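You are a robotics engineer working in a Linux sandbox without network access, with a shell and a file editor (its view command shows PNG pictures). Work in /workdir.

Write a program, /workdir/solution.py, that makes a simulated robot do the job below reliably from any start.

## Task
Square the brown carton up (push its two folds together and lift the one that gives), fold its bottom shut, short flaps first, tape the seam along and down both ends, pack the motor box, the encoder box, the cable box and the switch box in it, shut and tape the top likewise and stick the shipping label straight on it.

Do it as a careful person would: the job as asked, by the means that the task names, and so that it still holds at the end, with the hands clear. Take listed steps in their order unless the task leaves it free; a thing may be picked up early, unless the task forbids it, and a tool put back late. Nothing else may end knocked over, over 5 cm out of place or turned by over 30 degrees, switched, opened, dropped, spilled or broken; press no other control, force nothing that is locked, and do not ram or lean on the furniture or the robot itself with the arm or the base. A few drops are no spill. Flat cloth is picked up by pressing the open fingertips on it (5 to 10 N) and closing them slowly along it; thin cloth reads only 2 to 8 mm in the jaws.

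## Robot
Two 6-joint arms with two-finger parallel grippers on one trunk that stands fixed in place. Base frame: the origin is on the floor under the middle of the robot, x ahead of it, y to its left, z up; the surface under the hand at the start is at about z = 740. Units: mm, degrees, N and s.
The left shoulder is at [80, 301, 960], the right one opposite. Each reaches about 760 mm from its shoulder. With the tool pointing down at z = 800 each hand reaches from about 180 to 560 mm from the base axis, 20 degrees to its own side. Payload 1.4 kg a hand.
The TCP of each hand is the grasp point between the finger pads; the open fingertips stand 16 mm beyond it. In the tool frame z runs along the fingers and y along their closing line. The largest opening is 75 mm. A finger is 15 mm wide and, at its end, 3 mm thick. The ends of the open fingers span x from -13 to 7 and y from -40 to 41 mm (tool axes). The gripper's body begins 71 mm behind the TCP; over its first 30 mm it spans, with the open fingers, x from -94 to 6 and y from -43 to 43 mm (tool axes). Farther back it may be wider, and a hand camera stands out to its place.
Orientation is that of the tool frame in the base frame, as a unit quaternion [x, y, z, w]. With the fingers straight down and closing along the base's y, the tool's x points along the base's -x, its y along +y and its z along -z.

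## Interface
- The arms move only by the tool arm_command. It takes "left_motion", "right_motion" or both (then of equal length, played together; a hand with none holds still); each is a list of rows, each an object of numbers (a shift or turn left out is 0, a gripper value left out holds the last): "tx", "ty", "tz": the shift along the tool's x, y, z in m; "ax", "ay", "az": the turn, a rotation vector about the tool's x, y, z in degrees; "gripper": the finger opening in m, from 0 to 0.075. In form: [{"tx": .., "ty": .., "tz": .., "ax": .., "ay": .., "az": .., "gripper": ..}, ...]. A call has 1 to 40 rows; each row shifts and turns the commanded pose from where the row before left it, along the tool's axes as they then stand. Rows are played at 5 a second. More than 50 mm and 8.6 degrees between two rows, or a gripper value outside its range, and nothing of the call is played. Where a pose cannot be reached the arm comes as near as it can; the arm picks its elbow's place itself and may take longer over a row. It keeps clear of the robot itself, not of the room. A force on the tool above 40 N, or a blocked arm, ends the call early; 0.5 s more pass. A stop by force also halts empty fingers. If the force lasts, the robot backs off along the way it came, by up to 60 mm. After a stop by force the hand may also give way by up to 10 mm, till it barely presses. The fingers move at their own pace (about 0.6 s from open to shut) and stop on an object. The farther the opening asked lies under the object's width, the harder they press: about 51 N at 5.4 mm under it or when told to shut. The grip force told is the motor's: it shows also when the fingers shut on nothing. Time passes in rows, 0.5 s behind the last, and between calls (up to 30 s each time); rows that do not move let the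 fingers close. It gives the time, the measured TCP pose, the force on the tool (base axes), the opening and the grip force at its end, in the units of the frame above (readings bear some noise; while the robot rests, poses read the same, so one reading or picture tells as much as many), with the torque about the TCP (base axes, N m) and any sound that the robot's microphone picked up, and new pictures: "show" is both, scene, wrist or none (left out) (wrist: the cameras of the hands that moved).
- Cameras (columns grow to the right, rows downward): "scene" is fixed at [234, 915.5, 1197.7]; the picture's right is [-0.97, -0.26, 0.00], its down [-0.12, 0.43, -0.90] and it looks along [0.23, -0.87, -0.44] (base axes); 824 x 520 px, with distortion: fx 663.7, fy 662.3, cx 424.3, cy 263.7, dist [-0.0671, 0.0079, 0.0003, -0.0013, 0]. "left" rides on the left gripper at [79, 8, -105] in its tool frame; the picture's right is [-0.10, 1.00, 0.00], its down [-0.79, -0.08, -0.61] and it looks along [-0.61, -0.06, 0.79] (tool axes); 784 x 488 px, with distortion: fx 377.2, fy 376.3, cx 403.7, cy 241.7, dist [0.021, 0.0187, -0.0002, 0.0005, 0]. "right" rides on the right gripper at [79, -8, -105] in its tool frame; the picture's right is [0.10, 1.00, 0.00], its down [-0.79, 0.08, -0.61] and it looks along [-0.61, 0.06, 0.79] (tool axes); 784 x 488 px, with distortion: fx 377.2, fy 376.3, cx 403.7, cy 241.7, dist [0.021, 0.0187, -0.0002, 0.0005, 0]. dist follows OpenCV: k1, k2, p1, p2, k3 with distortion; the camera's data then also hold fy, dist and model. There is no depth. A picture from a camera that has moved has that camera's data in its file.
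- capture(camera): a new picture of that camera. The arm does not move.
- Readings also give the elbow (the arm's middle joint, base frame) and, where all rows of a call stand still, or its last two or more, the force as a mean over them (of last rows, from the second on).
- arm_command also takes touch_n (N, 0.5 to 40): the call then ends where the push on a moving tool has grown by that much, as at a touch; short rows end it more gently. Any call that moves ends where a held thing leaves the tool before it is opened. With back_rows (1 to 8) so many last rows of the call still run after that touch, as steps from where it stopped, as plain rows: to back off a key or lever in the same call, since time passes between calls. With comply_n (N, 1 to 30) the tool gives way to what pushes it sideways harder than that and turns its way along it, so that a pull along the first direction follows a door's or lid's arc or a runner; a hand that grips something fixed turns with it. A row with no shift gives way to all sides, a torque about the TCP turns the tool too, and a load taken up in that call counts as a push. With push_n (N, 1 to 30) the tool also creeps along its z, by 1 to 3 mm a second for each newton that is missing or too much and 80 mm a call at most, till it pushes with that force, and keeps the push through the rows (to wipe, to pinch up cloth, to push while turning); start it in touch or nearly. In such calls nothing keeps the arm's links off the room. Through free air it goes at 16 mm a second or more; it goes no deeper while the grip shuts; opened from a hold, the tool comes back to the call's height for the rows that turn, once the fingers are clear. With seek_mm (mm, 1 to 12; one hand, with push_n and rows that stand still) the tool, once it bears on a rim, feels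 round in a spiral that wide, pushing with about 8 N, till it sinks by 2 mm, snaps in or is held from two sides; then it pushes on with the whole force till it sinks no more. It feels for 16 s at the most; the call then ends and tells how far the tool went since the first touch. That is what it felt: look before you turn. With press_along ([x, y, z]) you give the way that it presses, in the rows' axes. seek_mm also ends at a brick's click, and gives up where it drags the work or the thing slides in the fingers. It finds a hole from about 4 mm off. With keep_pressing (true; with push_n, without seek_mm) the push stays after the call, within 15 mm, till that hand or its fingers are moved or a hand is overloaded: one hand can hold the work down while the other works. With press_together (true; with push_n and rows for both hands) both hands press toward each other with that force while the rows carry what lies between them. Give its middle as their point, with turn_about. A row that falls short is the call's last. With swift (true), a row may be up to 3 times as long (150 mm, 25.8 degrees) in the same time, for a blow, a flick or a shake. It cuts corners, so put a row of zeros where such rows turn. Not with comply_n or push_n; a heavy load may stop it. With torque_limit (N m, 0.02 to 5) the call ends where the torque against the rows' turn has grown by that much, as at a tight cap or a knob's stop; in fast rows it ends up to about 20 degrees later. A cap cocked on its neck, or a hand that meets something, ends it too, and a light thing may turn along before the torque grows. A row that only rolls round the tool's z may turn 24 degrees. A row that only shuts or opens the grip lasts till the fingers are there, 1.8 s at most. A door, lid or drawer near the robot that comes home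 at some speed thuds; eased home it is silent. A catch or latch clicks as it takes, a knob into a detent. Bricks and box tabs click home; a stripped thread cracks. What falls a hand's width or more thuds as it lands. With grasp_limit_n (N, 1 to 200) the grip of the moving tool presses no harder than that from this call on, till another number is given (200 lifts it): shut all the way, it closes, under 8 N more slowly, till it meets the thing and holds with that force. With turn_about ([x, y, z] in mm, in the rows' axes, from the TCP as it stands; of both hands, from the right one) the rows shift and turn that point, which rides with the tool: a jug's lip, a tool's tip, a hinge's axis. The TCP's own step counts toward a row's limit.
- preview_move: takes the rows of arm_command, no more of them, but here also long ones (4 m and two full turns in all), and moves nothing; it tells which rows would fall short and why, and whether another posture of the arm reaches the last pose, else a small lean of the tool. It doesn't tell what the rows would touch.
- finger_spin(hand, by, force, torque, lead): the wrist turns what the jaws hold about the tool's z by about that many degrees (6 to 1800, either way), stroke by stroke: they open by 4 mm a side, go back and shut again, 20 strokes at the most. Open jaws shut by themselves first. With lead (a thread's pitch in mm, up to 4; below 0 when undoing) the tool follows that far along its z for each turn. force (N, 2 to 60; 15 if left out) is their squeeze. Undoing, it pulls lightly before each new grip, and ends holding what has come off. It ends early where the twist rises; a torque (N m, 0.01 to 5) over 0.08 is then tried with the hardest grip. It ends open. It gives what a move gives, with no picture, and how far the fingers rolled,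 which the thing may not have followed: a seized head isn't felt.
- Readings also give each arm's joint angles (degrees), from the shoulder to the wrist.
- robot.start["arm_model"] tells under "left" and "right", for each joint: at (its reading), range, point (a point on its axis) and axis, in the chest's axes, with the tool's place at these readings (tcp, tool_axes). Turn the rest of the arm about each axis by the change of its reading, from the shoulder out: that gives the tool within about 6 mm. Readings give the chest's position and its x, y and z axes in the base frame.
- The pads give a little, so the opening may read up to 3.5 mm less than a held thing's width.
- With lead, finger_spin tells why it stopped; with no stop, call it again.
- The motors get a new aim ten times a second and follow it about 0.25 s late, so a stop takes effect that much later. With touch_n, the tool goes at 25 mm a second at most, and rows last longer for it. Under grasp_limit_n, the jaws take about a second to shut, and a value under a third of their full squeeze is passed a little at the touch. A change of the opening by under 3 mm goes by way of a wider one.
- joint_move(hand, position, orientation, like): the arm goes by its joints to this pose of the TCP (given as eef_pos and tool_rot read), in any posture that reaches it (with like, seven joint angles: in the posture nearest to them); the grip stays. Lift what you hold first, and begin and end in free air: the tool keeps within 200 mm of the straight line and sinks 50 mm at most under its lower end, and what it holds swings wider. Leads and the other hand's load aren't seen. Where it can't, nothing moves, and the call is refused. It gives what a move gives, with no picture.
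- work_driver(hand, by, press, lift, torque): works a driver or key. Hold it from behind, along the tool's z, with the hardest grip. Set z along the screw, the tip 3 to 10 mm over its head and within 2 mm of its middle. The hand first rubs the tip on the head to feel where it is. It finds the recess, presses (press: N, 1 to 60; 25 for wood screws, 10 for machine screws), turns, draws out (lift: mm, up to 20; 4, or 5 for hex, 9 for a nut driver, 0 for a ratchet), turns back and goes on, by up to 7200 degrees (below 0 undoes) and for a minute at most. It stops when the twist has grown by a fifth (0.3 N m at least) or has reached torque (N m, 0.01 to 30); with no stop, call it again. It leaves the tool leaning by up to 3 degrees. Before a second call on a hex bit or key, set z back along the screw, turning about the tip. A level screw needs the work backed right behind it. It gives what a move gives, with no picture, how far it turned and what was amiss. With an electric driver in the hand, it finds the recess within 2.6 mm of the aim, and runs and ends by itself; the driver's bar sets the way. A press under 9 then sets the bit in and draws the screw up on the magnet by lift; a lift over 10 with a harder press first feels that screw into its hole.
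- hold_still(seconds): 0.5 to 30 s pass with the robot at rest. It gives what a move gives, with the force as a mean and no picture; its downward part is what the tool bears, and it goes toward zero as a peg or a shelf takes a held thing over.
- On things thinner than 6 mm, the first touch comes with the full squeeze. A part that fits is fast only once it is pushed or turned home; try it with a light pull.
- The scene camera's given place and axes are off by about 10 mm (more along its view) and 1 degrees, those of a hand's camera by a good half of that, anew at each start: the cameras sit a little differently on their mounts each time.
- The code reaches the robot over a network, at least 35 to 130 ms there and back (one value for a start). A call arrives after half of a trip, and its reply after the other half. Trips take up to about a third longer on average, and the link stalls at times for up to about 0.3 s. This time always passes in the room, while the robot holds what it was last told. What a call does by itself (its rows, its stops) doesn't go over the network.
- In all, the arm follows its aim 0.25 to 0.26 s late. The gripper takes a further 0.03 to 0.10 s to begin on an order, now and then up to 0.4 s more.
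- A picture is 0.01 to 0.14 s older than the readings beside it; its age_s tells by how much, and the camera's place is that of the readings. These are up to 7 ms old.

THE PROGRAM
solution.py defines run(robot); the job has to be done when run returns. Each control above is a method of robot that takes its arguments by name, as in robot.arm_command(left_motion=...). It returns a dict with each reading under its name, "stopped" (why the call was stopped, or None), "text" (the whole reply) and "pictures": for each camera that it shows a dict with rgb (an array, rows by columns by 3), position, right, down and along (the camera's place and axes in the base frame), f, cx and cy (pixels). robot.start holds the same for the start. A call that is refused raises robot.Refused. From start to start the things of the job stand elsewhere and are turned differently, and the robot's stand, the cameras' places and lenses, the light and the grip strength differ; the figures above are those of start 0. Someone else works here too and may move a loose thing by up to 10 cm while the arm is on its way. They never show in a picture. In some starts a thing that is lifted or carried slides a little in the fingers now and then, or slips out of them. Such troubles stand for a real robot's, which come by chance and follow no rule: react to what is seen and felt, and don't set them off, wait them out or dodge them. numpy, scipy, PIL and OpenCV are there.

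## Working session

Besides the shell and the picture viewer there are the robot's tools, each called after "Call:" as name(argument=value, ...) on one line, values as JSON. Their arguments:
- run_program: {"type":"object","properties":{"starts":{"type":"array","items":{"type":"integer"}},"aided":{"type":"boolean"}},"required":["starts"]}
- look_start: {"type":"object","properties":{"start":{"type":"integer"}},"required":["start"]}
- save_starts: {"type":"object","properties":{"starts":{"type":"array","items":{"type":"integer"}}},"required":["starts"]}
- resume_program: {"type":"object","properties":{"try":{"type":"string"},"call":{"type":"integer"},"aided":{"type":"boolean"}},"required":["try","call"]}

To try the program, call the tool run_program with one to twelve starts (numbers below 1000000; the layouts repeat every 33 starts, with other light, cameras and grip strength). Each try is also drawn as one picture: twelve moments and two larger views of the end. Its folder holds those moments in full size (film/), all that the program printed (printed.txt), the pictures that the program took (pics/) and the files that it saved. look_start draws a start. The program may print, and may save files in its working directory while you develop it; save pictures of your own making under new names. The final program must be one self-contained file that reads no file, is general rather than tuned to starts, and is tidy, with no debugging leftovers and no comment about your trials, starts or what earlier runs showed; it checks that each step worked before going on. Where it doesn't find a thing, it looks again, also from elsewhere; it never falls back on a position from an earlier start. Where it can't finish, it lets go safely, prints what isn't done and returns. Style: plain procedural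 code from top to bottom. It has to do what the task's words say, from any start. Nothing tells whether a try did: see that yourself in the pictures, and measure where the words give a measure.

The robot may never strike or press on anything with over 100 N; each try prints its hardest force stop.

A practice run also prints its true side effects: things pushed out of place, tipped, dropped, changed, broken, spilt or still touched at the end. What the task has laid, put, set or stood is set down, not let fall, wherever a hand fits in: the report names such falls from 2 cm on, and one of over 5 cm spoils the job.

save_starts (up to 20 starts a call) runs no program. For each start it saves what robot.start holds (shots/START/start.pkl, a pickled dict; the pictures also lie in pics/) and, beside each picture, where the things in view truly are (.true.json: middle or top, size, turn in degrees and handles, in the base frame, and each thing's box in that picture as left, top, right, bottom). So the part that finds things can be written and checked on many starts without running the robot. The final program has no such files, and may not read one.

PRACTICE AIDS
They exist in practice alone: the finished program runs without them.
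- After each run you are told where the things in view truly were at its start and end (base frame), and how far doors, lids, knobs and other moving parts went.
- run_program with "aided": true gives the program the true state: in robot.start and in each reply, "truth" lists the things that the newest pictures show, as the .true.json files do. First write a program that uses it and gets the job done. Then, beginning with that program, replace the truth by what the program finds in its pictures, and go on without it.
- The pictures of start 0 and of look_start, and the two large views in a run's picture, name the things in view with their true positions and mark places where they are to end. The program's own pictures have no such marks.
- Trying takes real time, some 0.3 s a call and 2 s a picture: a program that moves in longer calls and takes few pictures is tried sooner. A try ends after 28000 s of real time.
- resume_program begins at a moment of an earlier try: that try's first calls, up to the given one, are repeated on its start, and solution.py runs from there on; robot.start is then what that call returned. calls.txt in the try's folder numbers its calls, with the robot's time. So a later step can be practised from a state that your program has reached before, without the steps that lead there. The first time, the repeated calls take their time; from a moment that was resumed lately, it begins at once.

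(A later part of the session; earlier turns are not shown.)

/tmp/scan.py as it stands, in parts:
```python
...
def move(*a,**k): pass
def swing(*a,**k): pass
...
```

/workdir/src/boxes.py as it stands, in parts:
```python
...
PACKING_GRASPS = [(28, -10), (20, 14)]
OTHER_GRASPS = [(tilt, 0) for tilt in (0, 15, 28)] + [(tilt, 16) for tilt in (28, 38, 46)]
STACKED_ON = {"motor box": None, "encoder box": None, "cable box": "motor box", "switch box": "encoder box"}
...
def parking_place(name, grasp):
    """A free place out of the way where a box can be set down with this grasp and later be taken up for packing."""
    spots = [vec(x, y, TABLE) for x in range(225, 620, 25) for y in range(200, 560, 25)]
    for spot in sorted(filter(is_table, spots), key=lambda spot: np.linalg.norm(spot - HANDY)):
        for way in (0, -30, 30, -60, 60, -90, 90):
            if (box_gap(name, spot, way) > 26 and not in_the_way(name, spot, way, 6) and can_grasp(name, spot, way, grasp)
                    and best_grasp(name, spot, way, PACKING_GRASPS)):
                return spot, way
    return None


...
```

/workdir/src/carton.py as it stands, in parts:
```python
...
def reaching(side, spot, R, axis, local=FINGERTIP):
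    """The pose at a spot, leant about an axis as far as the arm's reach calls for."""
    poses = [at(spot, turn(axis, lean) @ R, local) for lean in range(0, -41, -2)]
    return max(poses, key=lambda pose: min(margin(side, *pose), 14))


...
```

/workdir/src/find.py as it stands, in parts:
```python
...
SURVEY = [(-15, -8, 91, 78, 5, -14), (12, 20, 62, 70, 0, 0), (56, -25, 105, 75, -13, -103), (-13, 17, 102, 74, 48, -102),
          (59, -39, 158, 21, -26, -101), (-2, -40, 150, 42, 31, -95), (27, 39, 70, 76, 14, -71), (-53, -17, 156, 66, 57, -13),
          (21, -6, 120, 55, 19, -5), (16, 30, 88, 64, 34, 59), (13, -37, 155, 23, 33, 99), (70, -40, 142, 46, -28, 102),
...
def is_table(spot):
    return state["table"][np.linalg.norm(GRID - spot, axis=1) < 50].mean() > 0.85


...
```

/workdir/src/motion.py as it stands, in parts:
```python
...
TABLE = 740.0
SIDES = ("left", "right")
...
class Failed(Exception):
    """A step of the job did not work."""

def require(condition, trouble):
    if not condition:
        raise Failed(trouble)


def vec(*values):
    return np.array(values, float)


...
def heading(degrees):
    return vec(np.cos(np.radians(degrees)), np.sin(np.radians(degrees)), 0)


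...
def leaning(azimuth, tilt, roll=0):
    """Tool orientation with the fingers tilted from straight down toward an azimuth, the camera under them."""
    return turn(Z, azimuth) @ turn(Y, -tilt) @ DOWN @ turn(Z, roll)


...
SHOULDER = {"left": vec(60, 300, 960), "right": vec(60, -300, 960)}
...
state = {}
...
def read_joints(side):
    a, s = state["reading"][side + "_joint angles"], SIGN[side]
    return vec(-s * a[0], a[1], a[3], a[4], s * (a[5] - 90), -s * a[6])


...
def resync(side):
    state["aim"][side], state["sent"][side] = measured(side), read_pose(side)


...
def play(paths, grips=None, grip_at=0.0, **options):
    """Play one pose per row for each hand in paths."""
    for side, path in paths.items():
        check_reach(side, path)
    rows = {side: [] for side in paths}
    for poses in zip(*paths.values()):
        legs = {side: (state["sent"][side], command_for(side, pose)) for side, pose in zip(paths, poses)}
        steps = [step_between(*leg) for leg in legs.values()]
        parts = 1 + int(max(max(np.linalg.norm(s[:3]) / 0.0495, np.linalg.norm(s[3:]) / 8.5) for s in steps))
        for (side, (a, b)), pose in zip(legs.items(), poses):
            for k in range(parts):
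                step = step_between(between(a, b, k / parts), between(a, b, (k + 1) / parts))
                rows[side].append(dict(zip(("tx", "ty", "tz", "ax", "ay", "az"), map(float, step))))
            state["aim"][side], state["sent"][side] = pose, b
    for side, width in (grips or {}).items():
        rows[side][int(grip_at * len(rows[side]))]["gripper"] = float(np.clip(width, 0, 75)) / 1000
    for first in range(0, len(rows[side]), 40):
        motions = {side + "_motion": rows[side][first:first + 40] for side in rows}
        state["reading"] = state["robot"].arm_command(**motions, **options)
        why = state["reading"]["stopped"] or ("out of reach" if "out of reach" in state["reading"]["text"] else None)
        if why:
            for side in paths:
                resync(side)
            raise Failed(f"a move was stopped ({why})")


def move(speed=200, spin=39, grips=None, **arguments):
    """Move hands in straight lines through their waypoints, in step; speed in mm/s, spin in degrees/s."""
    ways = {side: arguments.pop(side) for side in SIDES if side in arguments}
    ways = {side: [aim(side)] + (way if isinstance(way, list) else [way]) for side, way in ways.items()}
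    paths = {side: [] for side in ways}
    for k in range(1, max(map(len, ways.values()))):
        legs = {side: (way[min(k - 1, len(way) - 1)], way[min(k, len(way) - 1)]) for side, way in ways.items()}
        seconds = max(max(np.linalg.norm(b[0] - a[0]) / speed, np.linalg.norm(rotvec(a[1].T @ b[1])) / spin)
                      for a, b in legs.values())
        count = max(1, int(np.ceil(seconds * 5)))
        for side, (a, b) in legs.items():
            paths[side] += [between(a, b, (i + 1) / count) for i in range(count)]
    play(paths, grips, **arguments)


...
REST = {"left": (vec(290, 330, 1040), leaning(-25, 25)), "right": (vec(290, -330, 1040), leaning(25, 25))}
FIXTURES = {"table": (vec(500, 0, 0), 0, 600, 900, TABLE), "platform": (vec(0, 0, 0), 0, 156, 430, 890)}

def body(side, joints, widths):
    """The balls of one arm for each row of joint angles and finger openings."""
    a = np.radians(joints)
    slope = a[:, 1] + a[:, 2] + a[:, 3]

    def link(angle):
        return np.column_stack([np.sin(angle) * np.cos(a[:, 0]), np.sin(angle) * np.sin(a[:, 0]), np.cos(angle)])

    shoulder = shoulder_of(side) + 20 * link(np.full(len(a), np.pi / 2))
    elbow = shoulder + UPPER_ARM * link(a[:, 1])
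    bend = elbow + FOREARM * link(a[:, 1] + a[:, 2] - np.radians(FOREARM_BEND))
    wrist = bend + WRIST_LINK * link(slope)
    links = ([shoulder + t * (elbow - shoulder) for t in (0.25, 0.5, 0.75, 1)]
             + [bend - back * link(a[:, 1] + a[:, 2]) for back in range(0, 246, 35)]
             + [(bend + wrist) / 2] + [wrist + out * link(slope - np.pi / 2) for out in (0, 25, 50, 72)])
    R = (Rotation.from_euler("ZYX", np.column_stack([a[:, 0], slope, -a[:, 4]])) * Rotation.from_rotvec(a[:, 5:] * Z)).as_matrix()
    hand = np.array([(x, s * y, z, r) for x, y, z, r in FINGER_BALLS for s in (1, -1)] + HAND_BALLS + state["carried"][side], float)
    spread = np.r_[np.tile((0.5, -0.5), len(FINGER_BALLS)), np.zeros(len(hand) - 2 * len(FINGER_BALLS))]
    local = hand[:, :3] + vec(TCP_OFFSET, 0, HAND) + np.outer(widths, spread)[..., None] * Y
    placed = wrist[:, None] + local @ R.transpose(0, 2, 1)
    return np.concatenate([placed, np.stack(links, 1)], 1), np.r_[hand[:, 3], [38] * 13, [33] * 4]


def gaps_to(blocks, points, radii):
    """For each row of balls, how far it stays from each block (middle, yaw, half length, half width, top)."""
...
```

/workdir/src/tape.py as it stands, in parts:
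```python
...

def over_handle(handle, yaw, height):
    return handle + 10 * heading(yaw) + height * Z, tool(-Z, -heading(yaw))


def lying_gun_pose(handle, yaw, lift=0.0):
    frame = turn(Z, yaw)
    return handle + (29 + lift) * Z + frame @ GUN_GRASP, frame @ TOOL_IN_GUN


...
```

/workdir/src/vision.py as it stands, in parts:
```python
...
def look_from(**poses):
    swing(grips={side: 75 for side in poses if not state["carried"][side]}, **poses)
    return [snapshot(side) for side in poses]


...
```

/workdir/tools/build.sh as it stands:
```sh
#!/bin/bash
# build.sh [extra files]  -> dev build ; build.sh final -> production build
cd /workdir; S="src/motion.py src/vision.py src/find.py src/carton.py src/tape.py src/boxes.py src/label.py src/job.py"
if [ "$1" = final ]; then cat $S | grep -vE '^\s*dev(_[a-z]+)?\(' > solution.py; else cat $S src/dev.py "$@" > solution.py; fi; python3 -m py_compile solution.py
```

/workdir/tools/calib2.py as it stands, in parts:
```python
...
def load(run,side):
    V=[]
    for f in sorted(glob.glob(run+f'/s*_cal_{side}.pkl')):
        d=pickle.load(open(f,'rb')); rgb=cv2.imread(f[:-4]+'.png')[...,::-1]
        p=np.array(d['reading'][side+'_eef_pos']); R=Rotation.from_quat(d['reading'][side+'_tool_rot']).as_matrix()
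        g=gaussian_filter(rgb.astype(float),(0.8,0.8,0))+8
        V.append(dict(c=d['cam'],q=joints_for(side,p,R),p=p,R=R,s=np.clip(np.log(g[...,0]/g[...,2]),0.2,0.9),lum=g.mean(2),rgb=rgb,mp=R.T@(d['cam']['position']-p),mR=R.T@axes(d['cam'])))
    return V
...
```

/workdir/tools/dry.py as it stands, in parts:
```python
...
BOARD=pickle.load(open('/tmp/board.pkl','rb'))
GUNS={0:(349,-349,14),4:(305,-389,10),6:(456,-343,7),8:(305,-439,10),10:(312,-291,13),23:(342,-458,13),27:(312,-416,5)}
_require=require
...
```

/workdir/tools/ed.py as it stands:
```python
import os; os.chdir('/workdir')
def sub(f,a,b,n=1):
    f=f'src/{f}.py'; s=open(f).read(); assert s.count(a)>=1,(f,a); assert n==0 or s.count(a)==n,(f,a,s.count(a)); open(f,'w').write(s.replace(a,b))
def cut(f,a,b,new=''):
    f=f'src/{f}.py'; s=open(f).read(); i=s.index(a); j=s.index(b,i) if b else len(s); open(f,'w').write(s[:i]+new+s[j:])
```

```bash
cd /workdir; python3 - <<'E'
exec(open('/workdir/tools/ed.py').read())
sub('carton','range(0, -41, -2)','range(0, 41, 2)')
cut('tape','def over_handle','def lying_gun_pose','''def over_handle(handle, yaw, height):
    """The pose for shifting the gun; it leans as the gun's first place calls for."""
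    return handle + 16 * heading(yaw) + height * Z, leaning(yaw, np.interp(state["gun_at_first"][0][0], (250, 430), (-12, 12)))


''')
s=open('tools/dry.py').read()
s=s.replace("GUNS={0:","GUNS={1:(285,-430,10),3:(240,-345,10),25:(245,-335,10),31:(262,-433,10),28:(255,-484,10),11:(305,-339,10),13:(355,-489,10),32:(305,-389,10),20:(400,-484,10),22:(426,-432,10),30:(415,-467,10),21:(309,-346,10),19:(283,-410,10),18:(326,-419,10),0:")
open('tools/dry.py','w').write(s)
E
cat > tools/dryall.sh <<'E'
cd /workdir; (timeout 550 python3 tools/dry.py $(seq 0 2 32) > /tmp/d0.txt 2>&1 &) ; timeout 550 python3 tools/dry.py $(seq 1 2 31) > /tmp/d1.txt 2>&1; while pgrep -f tools/dry.py >/dev/null; do sleep 1; done; cat /tmp/d0.txt /tmp/d1.txt | sort -n | sed 's/\.0 / /g; s/\. / /g; s/\.\]/]/g' | cut -c1-300
E
bash tools/dryall.sh
```

```text
0 ok t=678 pics 50 cpu 13 400 430 G[ 414 -461]54 G[ 349 -349]14 {}
1 ok t=714 pics 53 cpu 19 360 400 G[ 354 -534]54 e>[400 350] m>[450 450] s>[400 350] G[ 285 -430]10 {'plan carton_views': "-46 r:('board', 3) 1s", 'plan slide': "-46 r:('board', 3) 1s", 'plan lay_tape': "-26 r:('board', 5) 0s"}
2 ok t=699 pics 53 cpu 12 400 430 G[ 416 -461]54 s~[641  91] s>[300 300] G[ 367 -306]10 {}
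3 ok t=698 pics 52 cpu 12 400 430 G[ 309 -511]54 e>[325 325] c>[525 375] G[ 240 -345]10 {'look_from_aboveL': -3, 'plan carton_views': "-7 r:('board', 4) 0s", 'plan slide': "-9 r:('board', 4) 0s"}
4 ok t=706 pics 54 cpu 16 400 430 G[ 354 -463]54 m>[400 350] c~[604 295] s>[400 350] G[ 305 -389]10 {}
5 ok t=707 pics 53 cpu 12 400 430 G[ 393 -579]54 m>[400 350] s>[300 300] c>[400 450] G[ 344 -490]10 {}
6 ok t=713 pics 57 cpu 9 435 430 G[ 507 -461]54 m>[400 350] e~[720 322] c~[465 306] e~[599 392] G[ 456 -343]7 {'fold_short_flapsL': -4}
7 ok t=707 pics 53 cpu 12 400 430 G[ 299 -461]54 m>[400 350] c>[400 450] e>[275 350] G[ 250 -335]10 {}
8 ok t=723 pics 58 cpu 12 400 430 G[ 354 -513]54 e>[475 350] c~[622 140] c~[622 205] c~[559 268] s>[350 325] G[ 305 -439]10 {}
9 ok t=694 pics 52 cpu 13 400 430 G[ 445 -520]54 e>[475 350] s>[400 350] G[ 396 -431]10 {}
10 ok t=699 pics 52 cpu 11 400 430 G[ 378 -461]54 m>[350 350] e>[375 375] G[ 312 -291]13 {}
11 ok t=686 pics 52 cpu 12 400 430 G[ 354 -461]54 m>[400 375] e>[375 350] G[ 305 -339]10 {}
12 ok t=699 pics 53 cpu 11 400 430 G[ 341 -464]58 e>[400 350] s>[300 325] m>[500 375] G[ 263 -371]10 {}
13 ok t=717 pics 55 cpu 13 435 430 G[ 404 -563]54 m>[350 250] s~[676  84] s>[525 350] e>[350 250] G[ 355 -489]10 {'fold_short_flapsL': -4}
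14 ok t=691 pics 51 cpu 10 400 430 G[ 439 -482]54 e>[475 350] G[ 370 -407]10 {}
15 ok t=679 pics 52 cpu 10 400 430 G[ 428 -461]54 e>[375 350] c>[375 350] G[ 359 -351]10 {}
16 ok t=688 pics 54 cpu 11 400 430 G[ 400 -461]54 e~[442 357] s~[519 392] G[ 331 -340]10 {}
17 FAIL making room: there is no room for the tape gun t=4 pics 1 cpu 1 400 410 {}
18 ok t=708 pics 53 cpu 12 400 430 G[ 375 -508]54 m>[325 325] e>[325 425] s>[350 325] G[ 326 -419]10 {}
19 FAIL making room: the boxes are still in the way t=130 pics 14 cpu 6 400 415 G[ 372 -514]54 e>[400 350] s>[300 325] s>[300 325] s>[300 325] s>[300 325] s>[300 325] s>[300 325] s>[300 325] s>[300 325] s>[300 325] s>[300 325] s>[300 325] {}
20 ok t=700 pics 54 cpu 10 435 430 G[ 449 -558]54 m>[400 350] s>[350 250] e~[436 324] G[ 400 -484]10 {'fold_short_flapsL': -4}
21 ok t=698 pics 52 cpu 12 422 430 G[ 358 -491]54 e>[400 350] c>[500 350] G[ 309 -346]10 {'fold_short_flapsL': -2, 'plan look_from_above': '-4 l:platform 0s'}
22 ok t=715 pics 54 cpu 10 435 430 G[ 435 -506]54 m>[400 350] s>[525 350] e>[400 350] c>[400 350] G[ 426 -432]10 {'fold_short_flapsL': -4}
23 ok t=685 pics 52 cpu 9 400 430 G[ 408 -526]54 c>[400 350] e>[475 400] G[ 342 -458]13 {'plan look_from_above': '-7 l:platform 0s', 'plan lower_into_carton': '2 l:platform 0s'}
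24 FAIL packing the motor box: the motor box cannot be taken up t=394 pics 30 cpu 9 400 430 G[ 346 -461]54 e>[375 375] e>[375 375] e>[375 375] e>[375 375] e>[375 375] e>[375 375] e>[375 375] e>[375 375] {}
25 ok t=696 pics 52 cpu 12 400 430 G[ 314 -461]54 s>[400 350] m>[300 350] G[ 245 -335]10 {}
26 ok t=680 pics 53 cpu 9 400 430 G[ 416 -461]54 m>[400 350] s~[463 304] G[ 347 -385]10 {}
27 ok t=731 pics 56 cpu 12 400 430 G[ 385 -502]54 m>[400 350] c>[325 250] e>[400 450] s~[562 165] s>[300 400] G[ 312 -416]5 {}
28 ok t=739 pics 55 cpu 11 400 430 G[ 304 -558]54 s>[350 325] e~[329 230] e>[400 425] c>[300 425] G[ 255 -484]10 {}
29 ok t=703 pics 52 cpu 10 400 405 G[ 300 -564]54 m>[375 350] c>[325 250] G[ 231 -460]10 {'look_from_aboveL': -3}
30 ok t=731 pics 55 cpu 12 419.7812353929937 430 G[ 404 -541]54 c>[400 350] m>[300 325] e>[500 350] s~[401 336] G[ 415 -467]10 {'fold_short_flapsL': -2}
31 ok t=682 pics 52 cpu 11 400 430 G[ 291 -507]54 c>[475 425] s>[525 325] G[ 262 -433]10 {}
32 ok t=701 pics 55 cpu 13 400 430 G[ 354 -463]54 c>[400 350] m>[300 325] e>[500 350] s~[424 312] G[ 305 -389]10 {}
```

```bash
cd /workdir
tools/build.sh; wc -l solution.py
```

```text
2013 solution.py
```

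Call:
run_program(starts=[4,0], aided=true)

```text
start 4: the program ran to its end; ended at 102 s after 81 calls; force stops 0; side effects: none; picture: runs/085_start4/film.png
truly, at the start (base frame, mm): brown carton middle [430.0, 105.0, 742.0], turned -90.0 degrees; motor box middle [492.0, 329.0, 760.0], turned -51.0 degrees; brown carton inside top [385.0, 105.0, 828.0], turned -90.0 degrees; encoder box middle [512.0, 459.0, 757.0], turned -89.0 degrees; cable box middle [634.0, 184.0, 754.0], turned -118.0 degrees; switch box middle [625.0, 440.0, 755.0], turned 146.0 degrees; shipping label middle [625.0, -335.0, 815.0], turned -90.0 degrees; tennis ball middle [360.0, 500.0, 777.0], turned -90.0 degrees; brown carton back bottom flap middle [336.0, -65.0, 752.0], turned to 0.0 degrees (shut 90.0, open 0.0); brown carton right bottom flap middle [340.0, -100.0, 745.0], turned to -0.0 degrees (shut 90.0, open 0.0); white dish middle [360.0, 500.0, 751.0], turned -90.0 degrees; brown carton back wall middle [430.0, -65.0, 752.0], turned to 178.0 degrees (shut 90.0, open 0.0); brown carton front bottom flap middle [336.0, 105.0, 742.0], turned to 0.0 degrees (shut 90.0, open 0.0); brown carton right wall middle [430.0, -100.0, 745.0], turned to 2.0 degrees (shut 90.0, open 0.0); blue shorts middle [26.0, 643.0, 766.0], its own corners (two of the hem, then the upper outer ends) [[76.0, 628.0, 741.0], [-6.0, 598.0, 741.0], [-17.0, 655.0, 761.0], [-9.0, 674.0, 741.0]], the middle of its top edge [-56.0, 623.0, 759.0], 28% lying open; brown carton left bottom flap middle [340.0, 140.0, 749.0], turned to 0.0 degrees (shut 90.0, open 0.0)
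truly, at the end (base frame, mm): motor box middle [492.0, 329.0, 760.0], turned -51.0 degrees; brown carton inside top [385.0, 105.0, 828.0], turned -90.0 degrees; encoder box middle [512.0, 459.0, 757.0], turned -89.0 degrees; cable box middle [634.0, 184.0, 754.0], turned -118.0 degrees; switch box middle [625.0, 440.0, 755.0], turned 146.0 degrees; shipping label middle [625.0, -335.0, 815.0], turned -90.0 degrees; red tape gun middle [394.0, -356.0, 769.0], turned 10.0 degrees; tennis ball middle [360.0, 500.0, 777.0], turned -90.0 degrees; white dish middle [360.0, 500.0, 751.0], turned -90.0 degrees; brown carton left bottom flap middle [340.0, 140.0, 749.0], turned to 0.0 degrees (shut 90.0, open 0.0); brown carton left wall middle [430.0, 140.0, 749.0], turned to 2.0 degrees (shut 90.0, open 0.0); brown carton front bottom flap middle [336.0, 105.0, 742.0], turned to 0.0 degrees (shut 90.0, open 0.0); brown carton right bottom flap middle [340.0, -100.0, 745.0], turned to -0.0 degrees (shut 90.0, open 0.0); brown carton back bottom flap middle [336.0, -65.0, 752.0], turned to 0.0 degrees (shut 90.0, open 0.0); brown carton right wall middle [430.0, -100.0, 745.0], turned to 2.0 degrees (shut 90.0, open 0.0); brown carton left top flap middle [520.0, 140.0, 749.0], turned to 0.0 degrees (shut 90.0, open 0.0)
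truly, parts that move: brown carton back bottom flap turns from 90 (shut) to 0 (open) degrees: 0 at the start, 0 to 0 on the way, 0 at the end; brown carton right bottom flap turns from 90 (shut) to 0 (open) degrees: -0 at the start, -0 to -0 on the way, -0 at the end; brown carton back wall turns from 90 (shut) to 0 (open) degrees: 178 at the start, 178 to 178 on the way, 178 at the end; brown carton front bottom flap turns from 90 (shut) to 0 (open) degrees: 0 at the start, 0 to 0 on the way, 0 at the end; brown carton right wall turns from 90 (shut) to 0 (open) degrees: 2 at the start, 2 to 2 on the way, 2 at the end; brown carton left bottom flap turns from 90 (shut) to 0 (open) degrees: 0 at the start, 0 to 0 on the way, 0 at the end; brown carton left wall turns from 90 (shut) to 0 (open) degrees: 2 at the start, 2 to 2 on the way, 2 at the end; brown carton left top flap turns from 90 (shut) to 0 (open) degrees: 0 at the start, 0 to 0 on the way, 0 at the end
Trouble: a move was stopped (out of reach).
Trouble: a move was stopped (out of reach).
Trouble: a move was stopped (out of reach).
Not done: finding the things; making room; squaring the carton; turning its bottom up; folding the short bottom flaps; shutting and taping the bottom; sliding the carton back; turning it on its side; turning it upright; packing the motor box; packing the encoder box; packing the cable box; packing the switch box; folding the short top flaps; shutting and taping the top; putting the tape gun back; sticking the label on; clearing the hands.

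start 0: the program ran to its end; ended at 101 s after 81 calls; force stops 0; side effects: none; picture: runs/085_start0/film.png
truly, at the start (base frame, mm): brown carton middle [479.0, 141.0, 742.0], turned -117.0 degrees; motor box middle [312.0, 371.0, 760.0], turned -100.0 degrees; brown carton inside top [439.0, 161.0, 828.0], turned -117.0 degrees; encoder box middle [396.0, 385.0, 757.0], turned -99.0 degrees; cable box middle [511.0, 357.0, 754.0], turned -138.0 degrees; switch box middle [596.0, 461.0, 755.0], turned -160.0 degrees; shipping label middle [706.0, -357.0, 815.0], turned -86.0 degrees; brown carton right bottom flap middle [307.0, -2.0, 745.0], turned to -0.0 degrees (shut 90.0, open 0.0); brown carton back bottom flap middle [319.0, 31.0, 752.0], turned to 0.0 degrees (shut 90.0, open 0.0); brown carton back wall middle [403.0, -11.0, 752.0], turned to 178.0 degrees (shut 90.0, open 0.0); brown carton left bottom flap middle [415.0, 213.0, 749.0], turned to 0.0 degrees (shut 90.0, open 0.0); brown carton front bottom flap middle [395.0, 183.0, 742.0], turned to 0.0 degrees (shut 90.0, open 0.0); brown carton left wall middle [495.0, 172.0, 749.0], turned to 2.0 degrees (shut 90.0, open 0.0); brown carton back top flap middle [487.0, -53.0, 752.0], turned to 0.0 degrees (shut 90.0, open 0.0); tennis ball middle [454.0, 564.0, 777.0], turned -91.0 degrees; white dish middle [454.0, 564.0, 751.0], turned -91.0 degrees
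truly, at the end (base frame, mm): brown carton middle [479.0, 141.0, 742.0], turned -117.0 degrees; motor box middle [312.0, 371.0, 760.0], turned -100.0 degrees; brown carton inside top [439.0, 161.0, 828.0], turned -117.0 degrees; encoder box middle [396.0, 385.0, 757.0], turned -99.0 degrees; cable box middle [511.0, 357.0, 754.0], turned -138.0 degrees; switch box middle [596.0, 461.0, 755.0], turned -160.0 degrees; shipping label middle [706.0, -357.0, 815.0], turned -86.0 degrees; red tape gun middle [436.0, -309.0, 769.0], turned 14.0 degrees; brown carton left bottom flap middle [415.0, 213.0, 749.0], turned to 0.0 degrees (shut 90.0, open 0.0); brown carton front bottom flap middle [395.0, 183.0, 742.0], turned to 0.0 degrees (shut 90.0, open 0.0); brown carton left wall middle [495.0, 172.0, 749.0], turned to 2.0 degrees (shut 90.0, open 0.0); tennis ball middle [454.0, 564.0, 777.0], turned -91.0 degrees; white dish middle [454.0, 564.0, 751.0], turned -91.0 degrees; brown carton back bottom flap middle [319.0, 31.0, 752.0], turned to 0.0 degrees (shut 90.0, open 0.0); brown carton right wall middle [387.0, -43.0, 745.0], turned to 2.0 degrees (shut 90.0, open 0.0); brown carton right top flap middle [467.0, -83.0, 745.0], turned to -0.0 degrees (shut 90.0, open 0.0)
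truly, parts that move: brown carton right bottom flap turns from 90 (shut) to 0 (open) degrees: -0 at the start, -0 to -0 on the way, -0 at the end; brown carton back bottom flap turns from 90 (shut) to 0 (open) degrees: 0 at the start, 0 to 0 on the way, 0 at the end; brown carton back wall turns from 90 (shut) to 0 (open) degrees: 178 at the start, 178 to 178 on the way, 178 at the end; brown carton left bottom flap turns from 90 (shut) to 0 (open) degrees: 0 at the start, 0 to 0 on the way, 0 at the end; brown carton front bottom flap turns from 90 (shut) to 0 (open) degrees: 0 at the start, 0 to 0 on the way, 0 at the end; brown carton left wall turns from 90 (shut) to 0 (open) degrees: 2 at the start, 2 to 2 on the way, 2 at the end; brown carton back top flap turns from 90 (shut) to 0 (open) degrees: 0 at the start, 0 to 0 on the way, 0 at the end; brown carton left top flap turns from 90 (shut) to 0 (open) degrees: 0 at the start, 0 to 0 on the way, 0 at the end
Trouble: a move was stopped (out of reach).
Trouble: a move was stopped (out of reach).
Trouble: a move was stopped (out of reach).
Not done: finding the things; making room; squaring the carton; turning its bottom up; folding the short bottom flaps; shutting and taping the bottom; sliding the carton back; turning it on its side; turning it upright; packing the motor box; packing the encoder box; packing the cable box; packing the switch box; folding the short top flaps; shutting and taping the top; putting the tape gun back; sticking the label on; clearing the hands.
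```

```bash
cd /workdir; grep -v '^snap' runs/085_start4/log.txt | head -14 | cut -c1-520; grep -c . runs/082_start4/log.txt; grep -i reach runs/082_start4/log.txt | cut -c1-400 | head -3
```

```text
STEP 0 finding the things | call 0 t=0.0 rt=0 cpu=1
#1 t=2.4 look_from L[ 311.6  365.8 1069.2] e[ 2.3  3.  -0.2] F[0.4 0.8 0.3] w75.1 R[ 309.9 -361.6 1070.7] e[0.5 1.2 1.3] F[1.  0.2 0.9] w75.1 
#4 t=4.9 look_from L[ 466.3  214.  1070.8] e[-3.   1.   2.1] F[-1.5  0.4 -0.9] w75.1 R[ 466.6 -213.  1067.7] e[-2.7  0.  -1. ] F[-1.5 -0.5 -1.4] w75.1 
#7 t=10.0 look_from L[ 263.7  141.4 1101.8] e[ 1.6 -0.7  2. ] F[ 1.1 -1.1  2. ] w75.1 R[ 262.2 -141.  1101.5] e[0.2 1.1 1.7] F[1.3 0.3 2.1] w75.1 
#10 t=13.9 look_from L[372.5 276.  934.8] e[-1.6  0.8  2.4] F[-3.2 -1.7 -0.9] w75.1 R[ 372.6 -273.9  932.4] e[-1.6  1.3  0.1] F[-1.1  0.8  0.3] w75.1 
#13 t=18.6 look_from L[276.9 156.9 947.6] e[0.1 0.9 0. ] F[ 0.6 -0.6  0.2] w75.1 R[ 275.7 -155.9  948.1] e[-1.2  0.1  0.5] F[1.8 0.7 0.4] w75.1 
#16 t=21.4 look_from L[277.2 259.2 924.4] e[-1.  -0.3 -1. ] F[ 0.3 -1.4 -1.7] w75.1 R[ 277.9 -259.1  924.3] e[-0.2  0.4 -1.2] F[-0.2  0.2 -0.6] w75.1 
#19 t=23.7 look_from L[417.8 119.5 898.3] e[-0.1  1.8 -0.6] F[-5.3  2.3 -2.2] w75.1 R[ 416.  -117.9  899.8] e[-1.9 -0.1  1. ] F[-5.2 -2.4 -2.2] w75.1 
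   PLAN look_from 0.0s gap 2 l:platform ends 37 l:board, 2 l:platform
#22 t=27.9 look_from L[224.9 281.  928. ] e[35.7 32.3 -0.3] F[0.4 0.6 0.8] w75.1 R[ 224.6 -280.1  927.4] e[ 35.3 -31.4  -0.9] F[ 0.8 -1.2 -0.2] w75.1 left hand out of reach, approached as far as the arm can: row 15 (row 15: the arm would meet the robot's body; short by 4.0 mm and 3.0 degrees) ; right hand out of reach, approached as far as the arm can: row 15 (row 15: the arm would meet the robot's body; short by 4.0 mm and 3.0 degrees)
   TROUBLE a move was stopped (out of reach) ['survey:1015', 'look_from:791', 'swing:410', 'play:1976']
   TRUE babo=0 frbo=0 lebo=0 leto=0 lewa=2 rito=-0
#24 t=28.9 get_clear L[219.5 296.1 954.6] e[-1.3 -3.2 -0.1] F[ 0.2 -2.2 -1.2] w75.1 
#25 t=29.9 get_clear R[ 219.4 -295.3  953.7] e[-1.1  3.1 -0.3] F[-0.2  0.6 -0.3] w75.1 
30
#24 t=25.8 rt=56  L[225.5 280.  928. ] e[36.3 31.3 -0.3] F[0.4 1.  0.3] w75.1 R[ 225.  -279.9  926.9] e[ 35.7 -31.2  -1.5] F[ 0.7 -0.6 -0.1] w75.1 left hand out of reach, approached as far as the arm can: row 15 (row 15: the arm would meet the robot's body; short by 4.0 mm and 3.0 degrees) ; right hand out of reach, approached as far as the arm can: row 15 (row 15: the arm would meet the robot's b
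```

```bash
cd /workdir; cat > /tmp/g.py <<'E'
exec(open('/workdir/tools/off.py').read())
d=pickle.load(open(glob.glob('/workdir/runs/085_start4/s*trouble*.pkl')[0],'rb')); state.update(d['state']); state['reading']=d['reading']
q=read_joints('left'); print(q); P,r=body('left',q[None],vec(75)); g=np.array([gaps_to([FIXTURES['platform']],P[:,k:k+1],r[k])[0,0] for k in range(len(r))]); 
for k in np.argsort(g)[:4]: print(k,P[0,k],r[k],g[k])
dd=np.linalg.norm(P[0,:,:2]-(60,300),axis=1)-r
for k in np.argsort(dd[:33])[:3]: print(k,P[0,k],r[k],dd[k])
E
python3 /tmp/g.py; grep -h "robot's body\|other arm\|itself" runs/*/log.txt | grep -o "^#[0-9]* \|[LR]\[[^]]*\]\|row [0-9]*: [^;]*;" | tr '\n' ' ' | sed 's/#/\n#/g' | sort -u -k2 | head -30
```

```text
[ 31.5  -2.3 132.2  69.5 -45.7  29. ]
6 [220.  332.3 920.2] 13.0 57.739805459376285
2 [222.8 315.6 909.3] 11.0 58.54685549186594
12 [217.8 350.1 933.3] 15.0 60.47127962892843
0 [227.3 300.6 899.7] 10.0 61.9530001221726
30 [ 124.4  344.7 1002.4] 28.0 50.39487308550824
31 [ 156.3  357.5 1008.9] 11.0 101.09760289969397
32 [ 184.4  368.6 1014.6] 11.0 131.06703807210255

#24  L[224.5 279.2 928.5] R[ 225.2 -280.8  927.4] row 15: the arm would meet the robot's body; row 15: the arm would meet the robot's body; 
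#49  L[224.5 279.6 928.6] R[ 224.6 -279.4  926.9] row 15: the arm would meet the robot's body; row 15: the arm would meet the robot's body; 
#22  L[224.7 280.  926.9] R[ 224.6 -279.9  927.7] row 15: the arm would meet the robot's body; row 15: the arm would meet the robot's body; 
#22  L[224.9 281.  928. ] R[ 224.6 -280.1  927.4] row 15: the arm would meet the robot's body; row 15: the arm would meet the robot's body; 
#24  L[225.2 279.5 926.5] R[ 225.2 -279.2  927.8] row 15: the arm would meet the robot's body; row 15: the arm would meet the robot's body; 
#24  L[225.4 279.5 927.4] R[ 226.  -280.1  929.2] row 15: the arm would meet the robot's body; row 15: the arm would meet the robot's body; 
#24  L[225.5 280.  928. ] R[ 225.  -279.9  926.9] row 15: the arm would meet the robot's body; row 15: the arm would meet the robot's body; 
#49  L[225.6 278.1 926.1] R[ 226.5 -279.3  926.8] row 15: the arm would meet the robot's body; row 15: the arm would meet the robot's body; 
#76  L[225.6 280.  929.8] R[ 226.2 -279.2  928.3] row 15: the arm would meet the robot's body; row 15: the arm would meet the robot's body; 
#76  L[226.2 280.4 928.4] R[ 225.9 -280.1  927.9] row 15: the arm would meet the robot's body; row 15: the arm would meet the robot's body; 
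#122  L[274.5 293.7 885.7] row 5: the arm would meet the robot's body; 
#141  L[276.1 299.3 884.4] row 1: the arm would meet the robot's body; row 13: the arm would meet the robot's body; row 3: the arm would meet the robot's body; row 3: the arm would meet the robot's body; row 3: the arm would meet the robot's body; row 3: the arm would meet the robot's body; row 13: the arm would meet the robot's body; row 13: the arm would meet the robot's body; row 4: the arm would meet the robot's body; 
#299  L[411.9  68.1 852.2] row 1: the arm would meet the other arm; 
#292  R[ 250.9  189.1 1019.5] row 8: the arm would meet the other arm; 
#293  R[ 256.4  185.5 1027.3] row 3: the arm would meet the other arm; 
#295  R[ 259.7  182.  1033.7] row 3: the arm would meet the other arm; 
#297  R[ 262.4  184.7 1031.9] row 2: the arm would meet the other arm; 
#301  R[ 265.4  182.  1034.4] row 1: the arm would meet the other arm; 
#293  R[ 310.5  196.1 1025.5] row 16: the arm would meet the other arm; 
#296  R[ 310.5  197.1 1025.8] row 1: the arm would meet the other arm; 
```

```bash
cd /workdir; python3 - <<'E'
exec(open('/workdir/tools/ed.py').read())
sub('find','(-53, -17, 156, 66, 57, -13)','(-27, 1, 127, 69, 44, -30)')
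sub('motion','''"platform": (vec(0, 0, 0), 0, 156, 430, 890)}''','''"platform": (vec(0, 0, 0), 0, 156, 430, 890),
            **{side + " shoulder": (SHOULDER[side], 0, 46, 46, 1000) for side in SIDES}}''')
sub('motion','for t in (0.25, 0.5, 0.75, 1)]','for t in (0.5, 0.75, 1)]')
sub('motion','[38] * 13','[38] * 12')
sub('motion','''def require(condition''','''class OutOfReach(Failed):
    """The robot cut a move short to keep clear of itself."""


def require(condition''')
cut('motion','''        why = state["reading"]["stopped"] or''','def move(','''        why = state["reading"]["stopped"]
        if why or "out of reach" in state["reading"]["text"]:
            for side in paths:
                resync(side)
            raise Failed(f"a move was stopped: {why}") if why else OutOfReach("an arm could not go where it was sent")


''')
sub('vision','''    swing(grips={side: 75 for side in poses if not state["carried"][side]}, **poses)
''','''    with suppress(OutOfReach):
        swing(grips={side: 75 for side in poses if not state["carried"][side]}, **poses)
''')
sub('boxes','[(tilt, 0) for tilt in (0, 15, 28)]','[(tilt, 0) for tilt in (0, 15, 28, -14, -26)]')
sub('boxes','''    spots = [vec(x, y, TABLE) for x in range(225, 620, 25) for y in range(200, 560, 25)]
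    for spot in sorted(filter(is_table, spots), key''','''    spots = [vec(x, y, TABLE) for x in range(225, 620, 25) for y in range(200, 560, 25)]
    spots = [spot for spot in spots if is_table(spot) and np.linalg.norm(spot - state["room"][name][0]) > 40]
    for spot in sorted(spots, key''')
s=open('tools/dry.py').read().replace("GUNS={1:","GUNS={17:(240,-400,10),1:"); open('tools/dry.py','w').write(s)
E
python3 tools/dry.py 17 19 24 21 | sed 's/\.0 / /g; s/\. / /g; s/\.\]/]/g' | cut -c1-300; tools/build.sh
```

```text
17 FAIL sticking the label on: the label is out of reach t=651 pics 51 cpu 17 400 410 G[ 269 -489]54 e>[400 350] m>[300 325] s>[500 350] c>[400 450] G[ 240 -400]10 {'plan carton_views': "-9 r:('board', 4) 1s", 'plan slide': "-11 r:('board', 4) 1s"}
19 ok t=684 pics 52 cpu 15 400 415 G[ 372 -514]54 e>[400 350] m>[400 450] G[ 283 -410]10 {'lay_labelR': -5, 'carton_viewsR': -4}
24 ok t=687 pics 51 cpu 17 400 430 G[ 346 -461]54 m>[375 475] G[ 297 -378]10 {'plan set_box_down': '0 l:platform 1s', 'lay_labelR': -5, 'carton_viewsR': -4}
21 ok t=688 pics 52 cpu 18 422 430 G[ 358 -491]54 e>[400 350] c>[500 375] G[ 309 -346]10 {'fold_short_flapsL': -2, 'plan look_from_above': '-4 l:platform 0s'}
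```

Call:
run_program(starts=[4,0], aided=true)

```text
start 4: the program ran to its end; ended at 869 s after 477 calls; force stops 0; side effects: none; picture: runs/086_start4/film.png
truly, at the start (base frame, mm): brown carton middle [430.0, 105.0, 742.0], turned -90.0 degrees; motor box middle [492.0, 329.0, 760.0], turned -51.0 degrees; brown carton inside top [385.0, 105.0, 828.0], turned -90.0 degrees; encoder box middle [512.0, 459.0, 757.0], turned -89.0 degrees; cable box middle [634.0, 184.0, 754.0], turned -118.0 degrees; switch box middle [625.0, 440.0, 755.0], turned 146.0 degrees; shipping label middle [625.0, -335.0, 815.0], turned -90.0 degrees; tennis ball middle [360.0, 500.0, 777.0], turned -90.0 degrees; brown carton back bottom flap middle [336.0, -65.0, 752.0], turned to 0.0 degrees (shut 90.0, open 0.0); brown carton right bottom flap middle [340.0, -100.0, 745.0], turned to -0.0 degrees (shut 90.0, open 0.0); white dish middle [360.0, 500.0, 751.0], turned -90.0 degrees; brown carton back wall middle [430.0, -65.0, 752.0], turned to 178.0 degrees (shut 90.0, open 0.0); brown carton front bottom flap middle [336.0, 105.0, 742.0], turned to 0.0 degrees (shut 90.0, open 0.0); brown carton right wall middle [430.0, -100.0, 745.0], turned to 2.0 degrees (shut 90.0, open 0.0); blue shorts middle [26.0, 643.0, 766.0], its own corners (two of the hem, then the upper outer ends) [[76.0, 628.0, 741.0], [-6.0, 598.0, 741.0], [-17.0, 655.0, 761.0], [-9.0, 674.0, 741.0]], the middle of its top edge [-56.0, 623.0, 759.0], 28% lying open; brown carton left bottom flap middle [340.0, 140.0, 749.0], turned to 0.0 degrees (shut 90.0, open 0.0)
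truly, at the end (base frame, mm): brown carton middle [495.0, 24.0, 792.0], turned -91.0 degrees; shipping label middle [356.0, 34.0, 845.0], turned 3.0 degrees; red tape gun middle [386.0, -360.0, 769.0], turned 9.0 degrees; tennis ball middle [360.0, 500.0, 777.0], turned -90.0 degrees; brown carton left top flap middle [411.0, 101.0, 839.0], turned to 90.3 degrees (shut 90.0, open 0.0); brown carton left wall middle [410.0, 144.0, 792.0], turned to 87.7 degrees (shut 90.0, open 0.0); white dish middle [360.0, 500.0, 751.0], turned -90.0 degrees; brown carton right top flap middle [405.0, -56.0, 839.0], turned to 89.9 degrees (shut 90.0, open 0.0); brown carton right wall middle [406.0, -99.0, 792.0], turned to 87.7 degrees (shut 90.0, open 0.0); brown carton back top flap middle [365.0, 20.0, 843.0], turned to 90.0 degrees (shut 90.0, open 0.0); brown carton left bottom flap middle [411.0, 101.0, 745.0], turned to 89.7 degrees (shut 90.0, open 0.0); brown carton back wall middle [321.0, 21.0, 792.0], turned to 92.3 degrees (shut 90.0, open 0.0); brown carton front top flap middle [452.0, 25.0, 843.0], turned to 90.1 degrees (shut 90.0, open 0.0); brown carton back bottom flap middle [365.0, 20.0, 742.0], turned to 90.0 degrees (shut 90.0, open 0.0)
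truly, parts that move: brown carton back bottom flap turns from 90 (shut) to 0 (open) degrees: 0 at the start, 0 to 90.3 on the way, 90 at the end; brown carton right bottom flap turns from 90 (shut) to 0 (open) degrees: -0 at the start, -0.2 to 152.8 on the way, 89.7 at the end; brown carton back wall turns from 90 (shut) to 0 (open) degrees: 178 at the start, 45 to 178 on the way, 92.3 at the end; brown carton front bottom flap turns from 90 (shut) to 0 (open) degrees: 0 at the start, 0 to 90.4 on the way, 90.1 at the end; brown carton right wall turns from 90 (shut) to 0 (open) degrees: 2 at the start, 2 to 135 on the way, 87.7 at the end; brown carton left bottom flap turns from 90 (shut) to 0 (open) degrees: 0 at the start, -0.7 to 152.1 on the way, 89.7 at the end; brown carton left wall turns from 90 (shut) to 0 (open) degrees: 2 at the start, 2 to 135 on the way, 87.7 at the end; brown carton left top flap turns from 90 (shut) to 0 (open) degrees: 0 at the start, -0.5 to 151.8 on the way, 90.3 at the end
Trouble: the hands did not get hold of the carton.
Trouble: the hands did not get hold of the carton.
Trouble: a move was stopped: stopped in row 6 (left hand): the held thing left the tool; the commanded pose is now the measured one.
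The carton is packed, taped and labelled.

start 0: the program ran to its end; ended at 143 s after 103 calls; force stops 0; side effects: none; picture: runs/086_start0/film.png
truly, at the start (base frame, mm): brown carton middle [479.0, 141.0, 742.0], turned -117.0 degrees; motor box middle [312.0, 371.0, 760.0], turned -100.0 degrees; brown carton inside top [439.0, 161.0, 828.0], turned -117.0 degrees; encoder box middle [396.0, 385.0, 757.0], turned -99.0 degrees; cable box middle [511.0, 357.0, 754.0], turned -138.0 degrees; switch box middle [596.0, 461.0, 755.0], turned -160.0 degrees; shipping label middle [706.0, -357.0, 815.0], turned -86.0 degrees; brown carton right bottom flap middle [307.0, -2.0, 745.0], turned to -0.0 degrees (shut 90.0, open 0.0); brown carton back bottom flap middle [319.0, 31.0, 752.0], turned to 0.0 degrees (shut 90.0, open 0.0); brown carton back wall middle [403.0, -11.0, 752.0], turned to 178.0 degrees (shut 90.0, open 0.0); brown carton left bottom flap middle [415.0, 213.0, 749.0], turned to 0.0 degrees (shut 90.0, open 0.0); brown carton front bottom flap middle [395.0, 183.0, 742.0], turned to 0.0 degrees (shut 90.0, open 0.0); brown carton left wall middle [495.0, 172.0, 749.0], turned to 2.0 degrees (shut 90.0, open 0.0); brown carton back top flap middle [487.0, -53.0, 752.0], turned to 0.0 degrees (shut 90.0, open 0.0); tennis ball middle [454.0, 564.0, 777.0], turned -91.0 degrees; white dish middle [454.0, 564.0, 751.0], turned -91.0 degrees
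truly, at the end (base frame, mm): brown carton middle [469.0, 129.0, 742.0], turned -115.0 degrees; motor box middle [312.0, 371.0, 760.0], turned -100.0 degrees; brown carton inside top [428.0, 147.0, 828.0], turned -115.0 degrees; encoder box middle [396.0, 385.0, 757.0], turned -99.0 degrees; cable box middle [511.0, 357.0, 754.0], turned -138.0 degrees; switch box middle [596.0, 461.0, 755.0], turned -160.0 degrees; shipping label middle [706.0, -357.0, 815.0], turned -86.0 degrees; red tape gun middle [454.0, -372.0, 769.0], turned 54.0 degrees; brown carton left bottom flap middle [402.0, 198.0, 749.0], turned to 0.1 degrees (shut 90.0, open 0.0); brown carton front bottom flap middle [384.0, 168.0, 742.0], turned to 0.2 degrees (shut 90.0, open 0.0); brown carton left wall middle [484.0, 161.0, 749.0], turned to 2.0 degrees (shut 90.0, open 0.0); tennis ball middle [454.0, 564.0, 777.0], turned -91.0 degrees; brown carton right wall middle [384.0, -58.0, 745.0], turned to 2.0 degrees (shut 90.0, open 0.0); brown carton right top flap middle [466.0, -95.0, 745.0], turned to 0.1 degrees (shut 90.0, open 0.0); white dish middle [454.0, 564.0, 751.0], turned -91.0 degrees; brown carton right bottom flap middle [302.0, -20.0, 745.0], turned to 0.0 degrees (shut 90.0, open 0.0)
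truly, parts that move: brown carton right bottom flap turns from 90 (shut) to 0 (open) degrees: -0 at the start, -0 to -0 on the way, 0 at the end; brown carton back bottom flap turns from 90 (shut) to 0 (open) degrees: 0 at the start, 0 to 0.1 on the way, 0.1 at the end; brown carton back wall turns from 90 (shut) to 0 (open) degrees: 178 at the start, 178 to 178 on the way, 178 at the end; brown carton left bottom flap turns from 90 (shut) to 0 (open) degrees: 0 at the start, 0 to 0.1 on the way, 0.1 at the end; brown carton front bottom flap turns from 90 (shut) to 0 (open) degrees: 0 at the start, 0 to 0.3 on the way, 0.2 at the end; brown carton left wall turns from 90 (shut) to 0 (open) degrees: 2 at the start, 2 to 2 on the way, 2 at the end; brown carton back top flap turns from 90 (shut) to 0 (open) degrees: 0 at the start, 0 to 0.1 on the way, 0.1 at the end; brown carton left top flap turns from 90 (shut) to 0 (open) degrees: 0 at the start, 0 to 0 on the way, 0 at the end
Trouble: a move was stopped: stopped in row 11 (right hand): the arm was blocked (hand on something outside); the commanded pose is now the measured one.
Trouble: the hands did not get hold of the carton.
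Trouble: a move was stopped: stopped in row 11 (right hand): the arm was blocked (hand on something outside); the commanded pose is now the measured one.
Not done: squaring the carton; turning its bottom up; folding the short bottom flaps; shutting and taping the bottom; sliding the carton back; turning it on its side; turning it upright; packing the motor box; packing the encoder box; packing the cable box; packing the switch box; folding the short top flaps; shutting and taping the top; putting the tape gun back; sticking the label on; clearing the hands.
```

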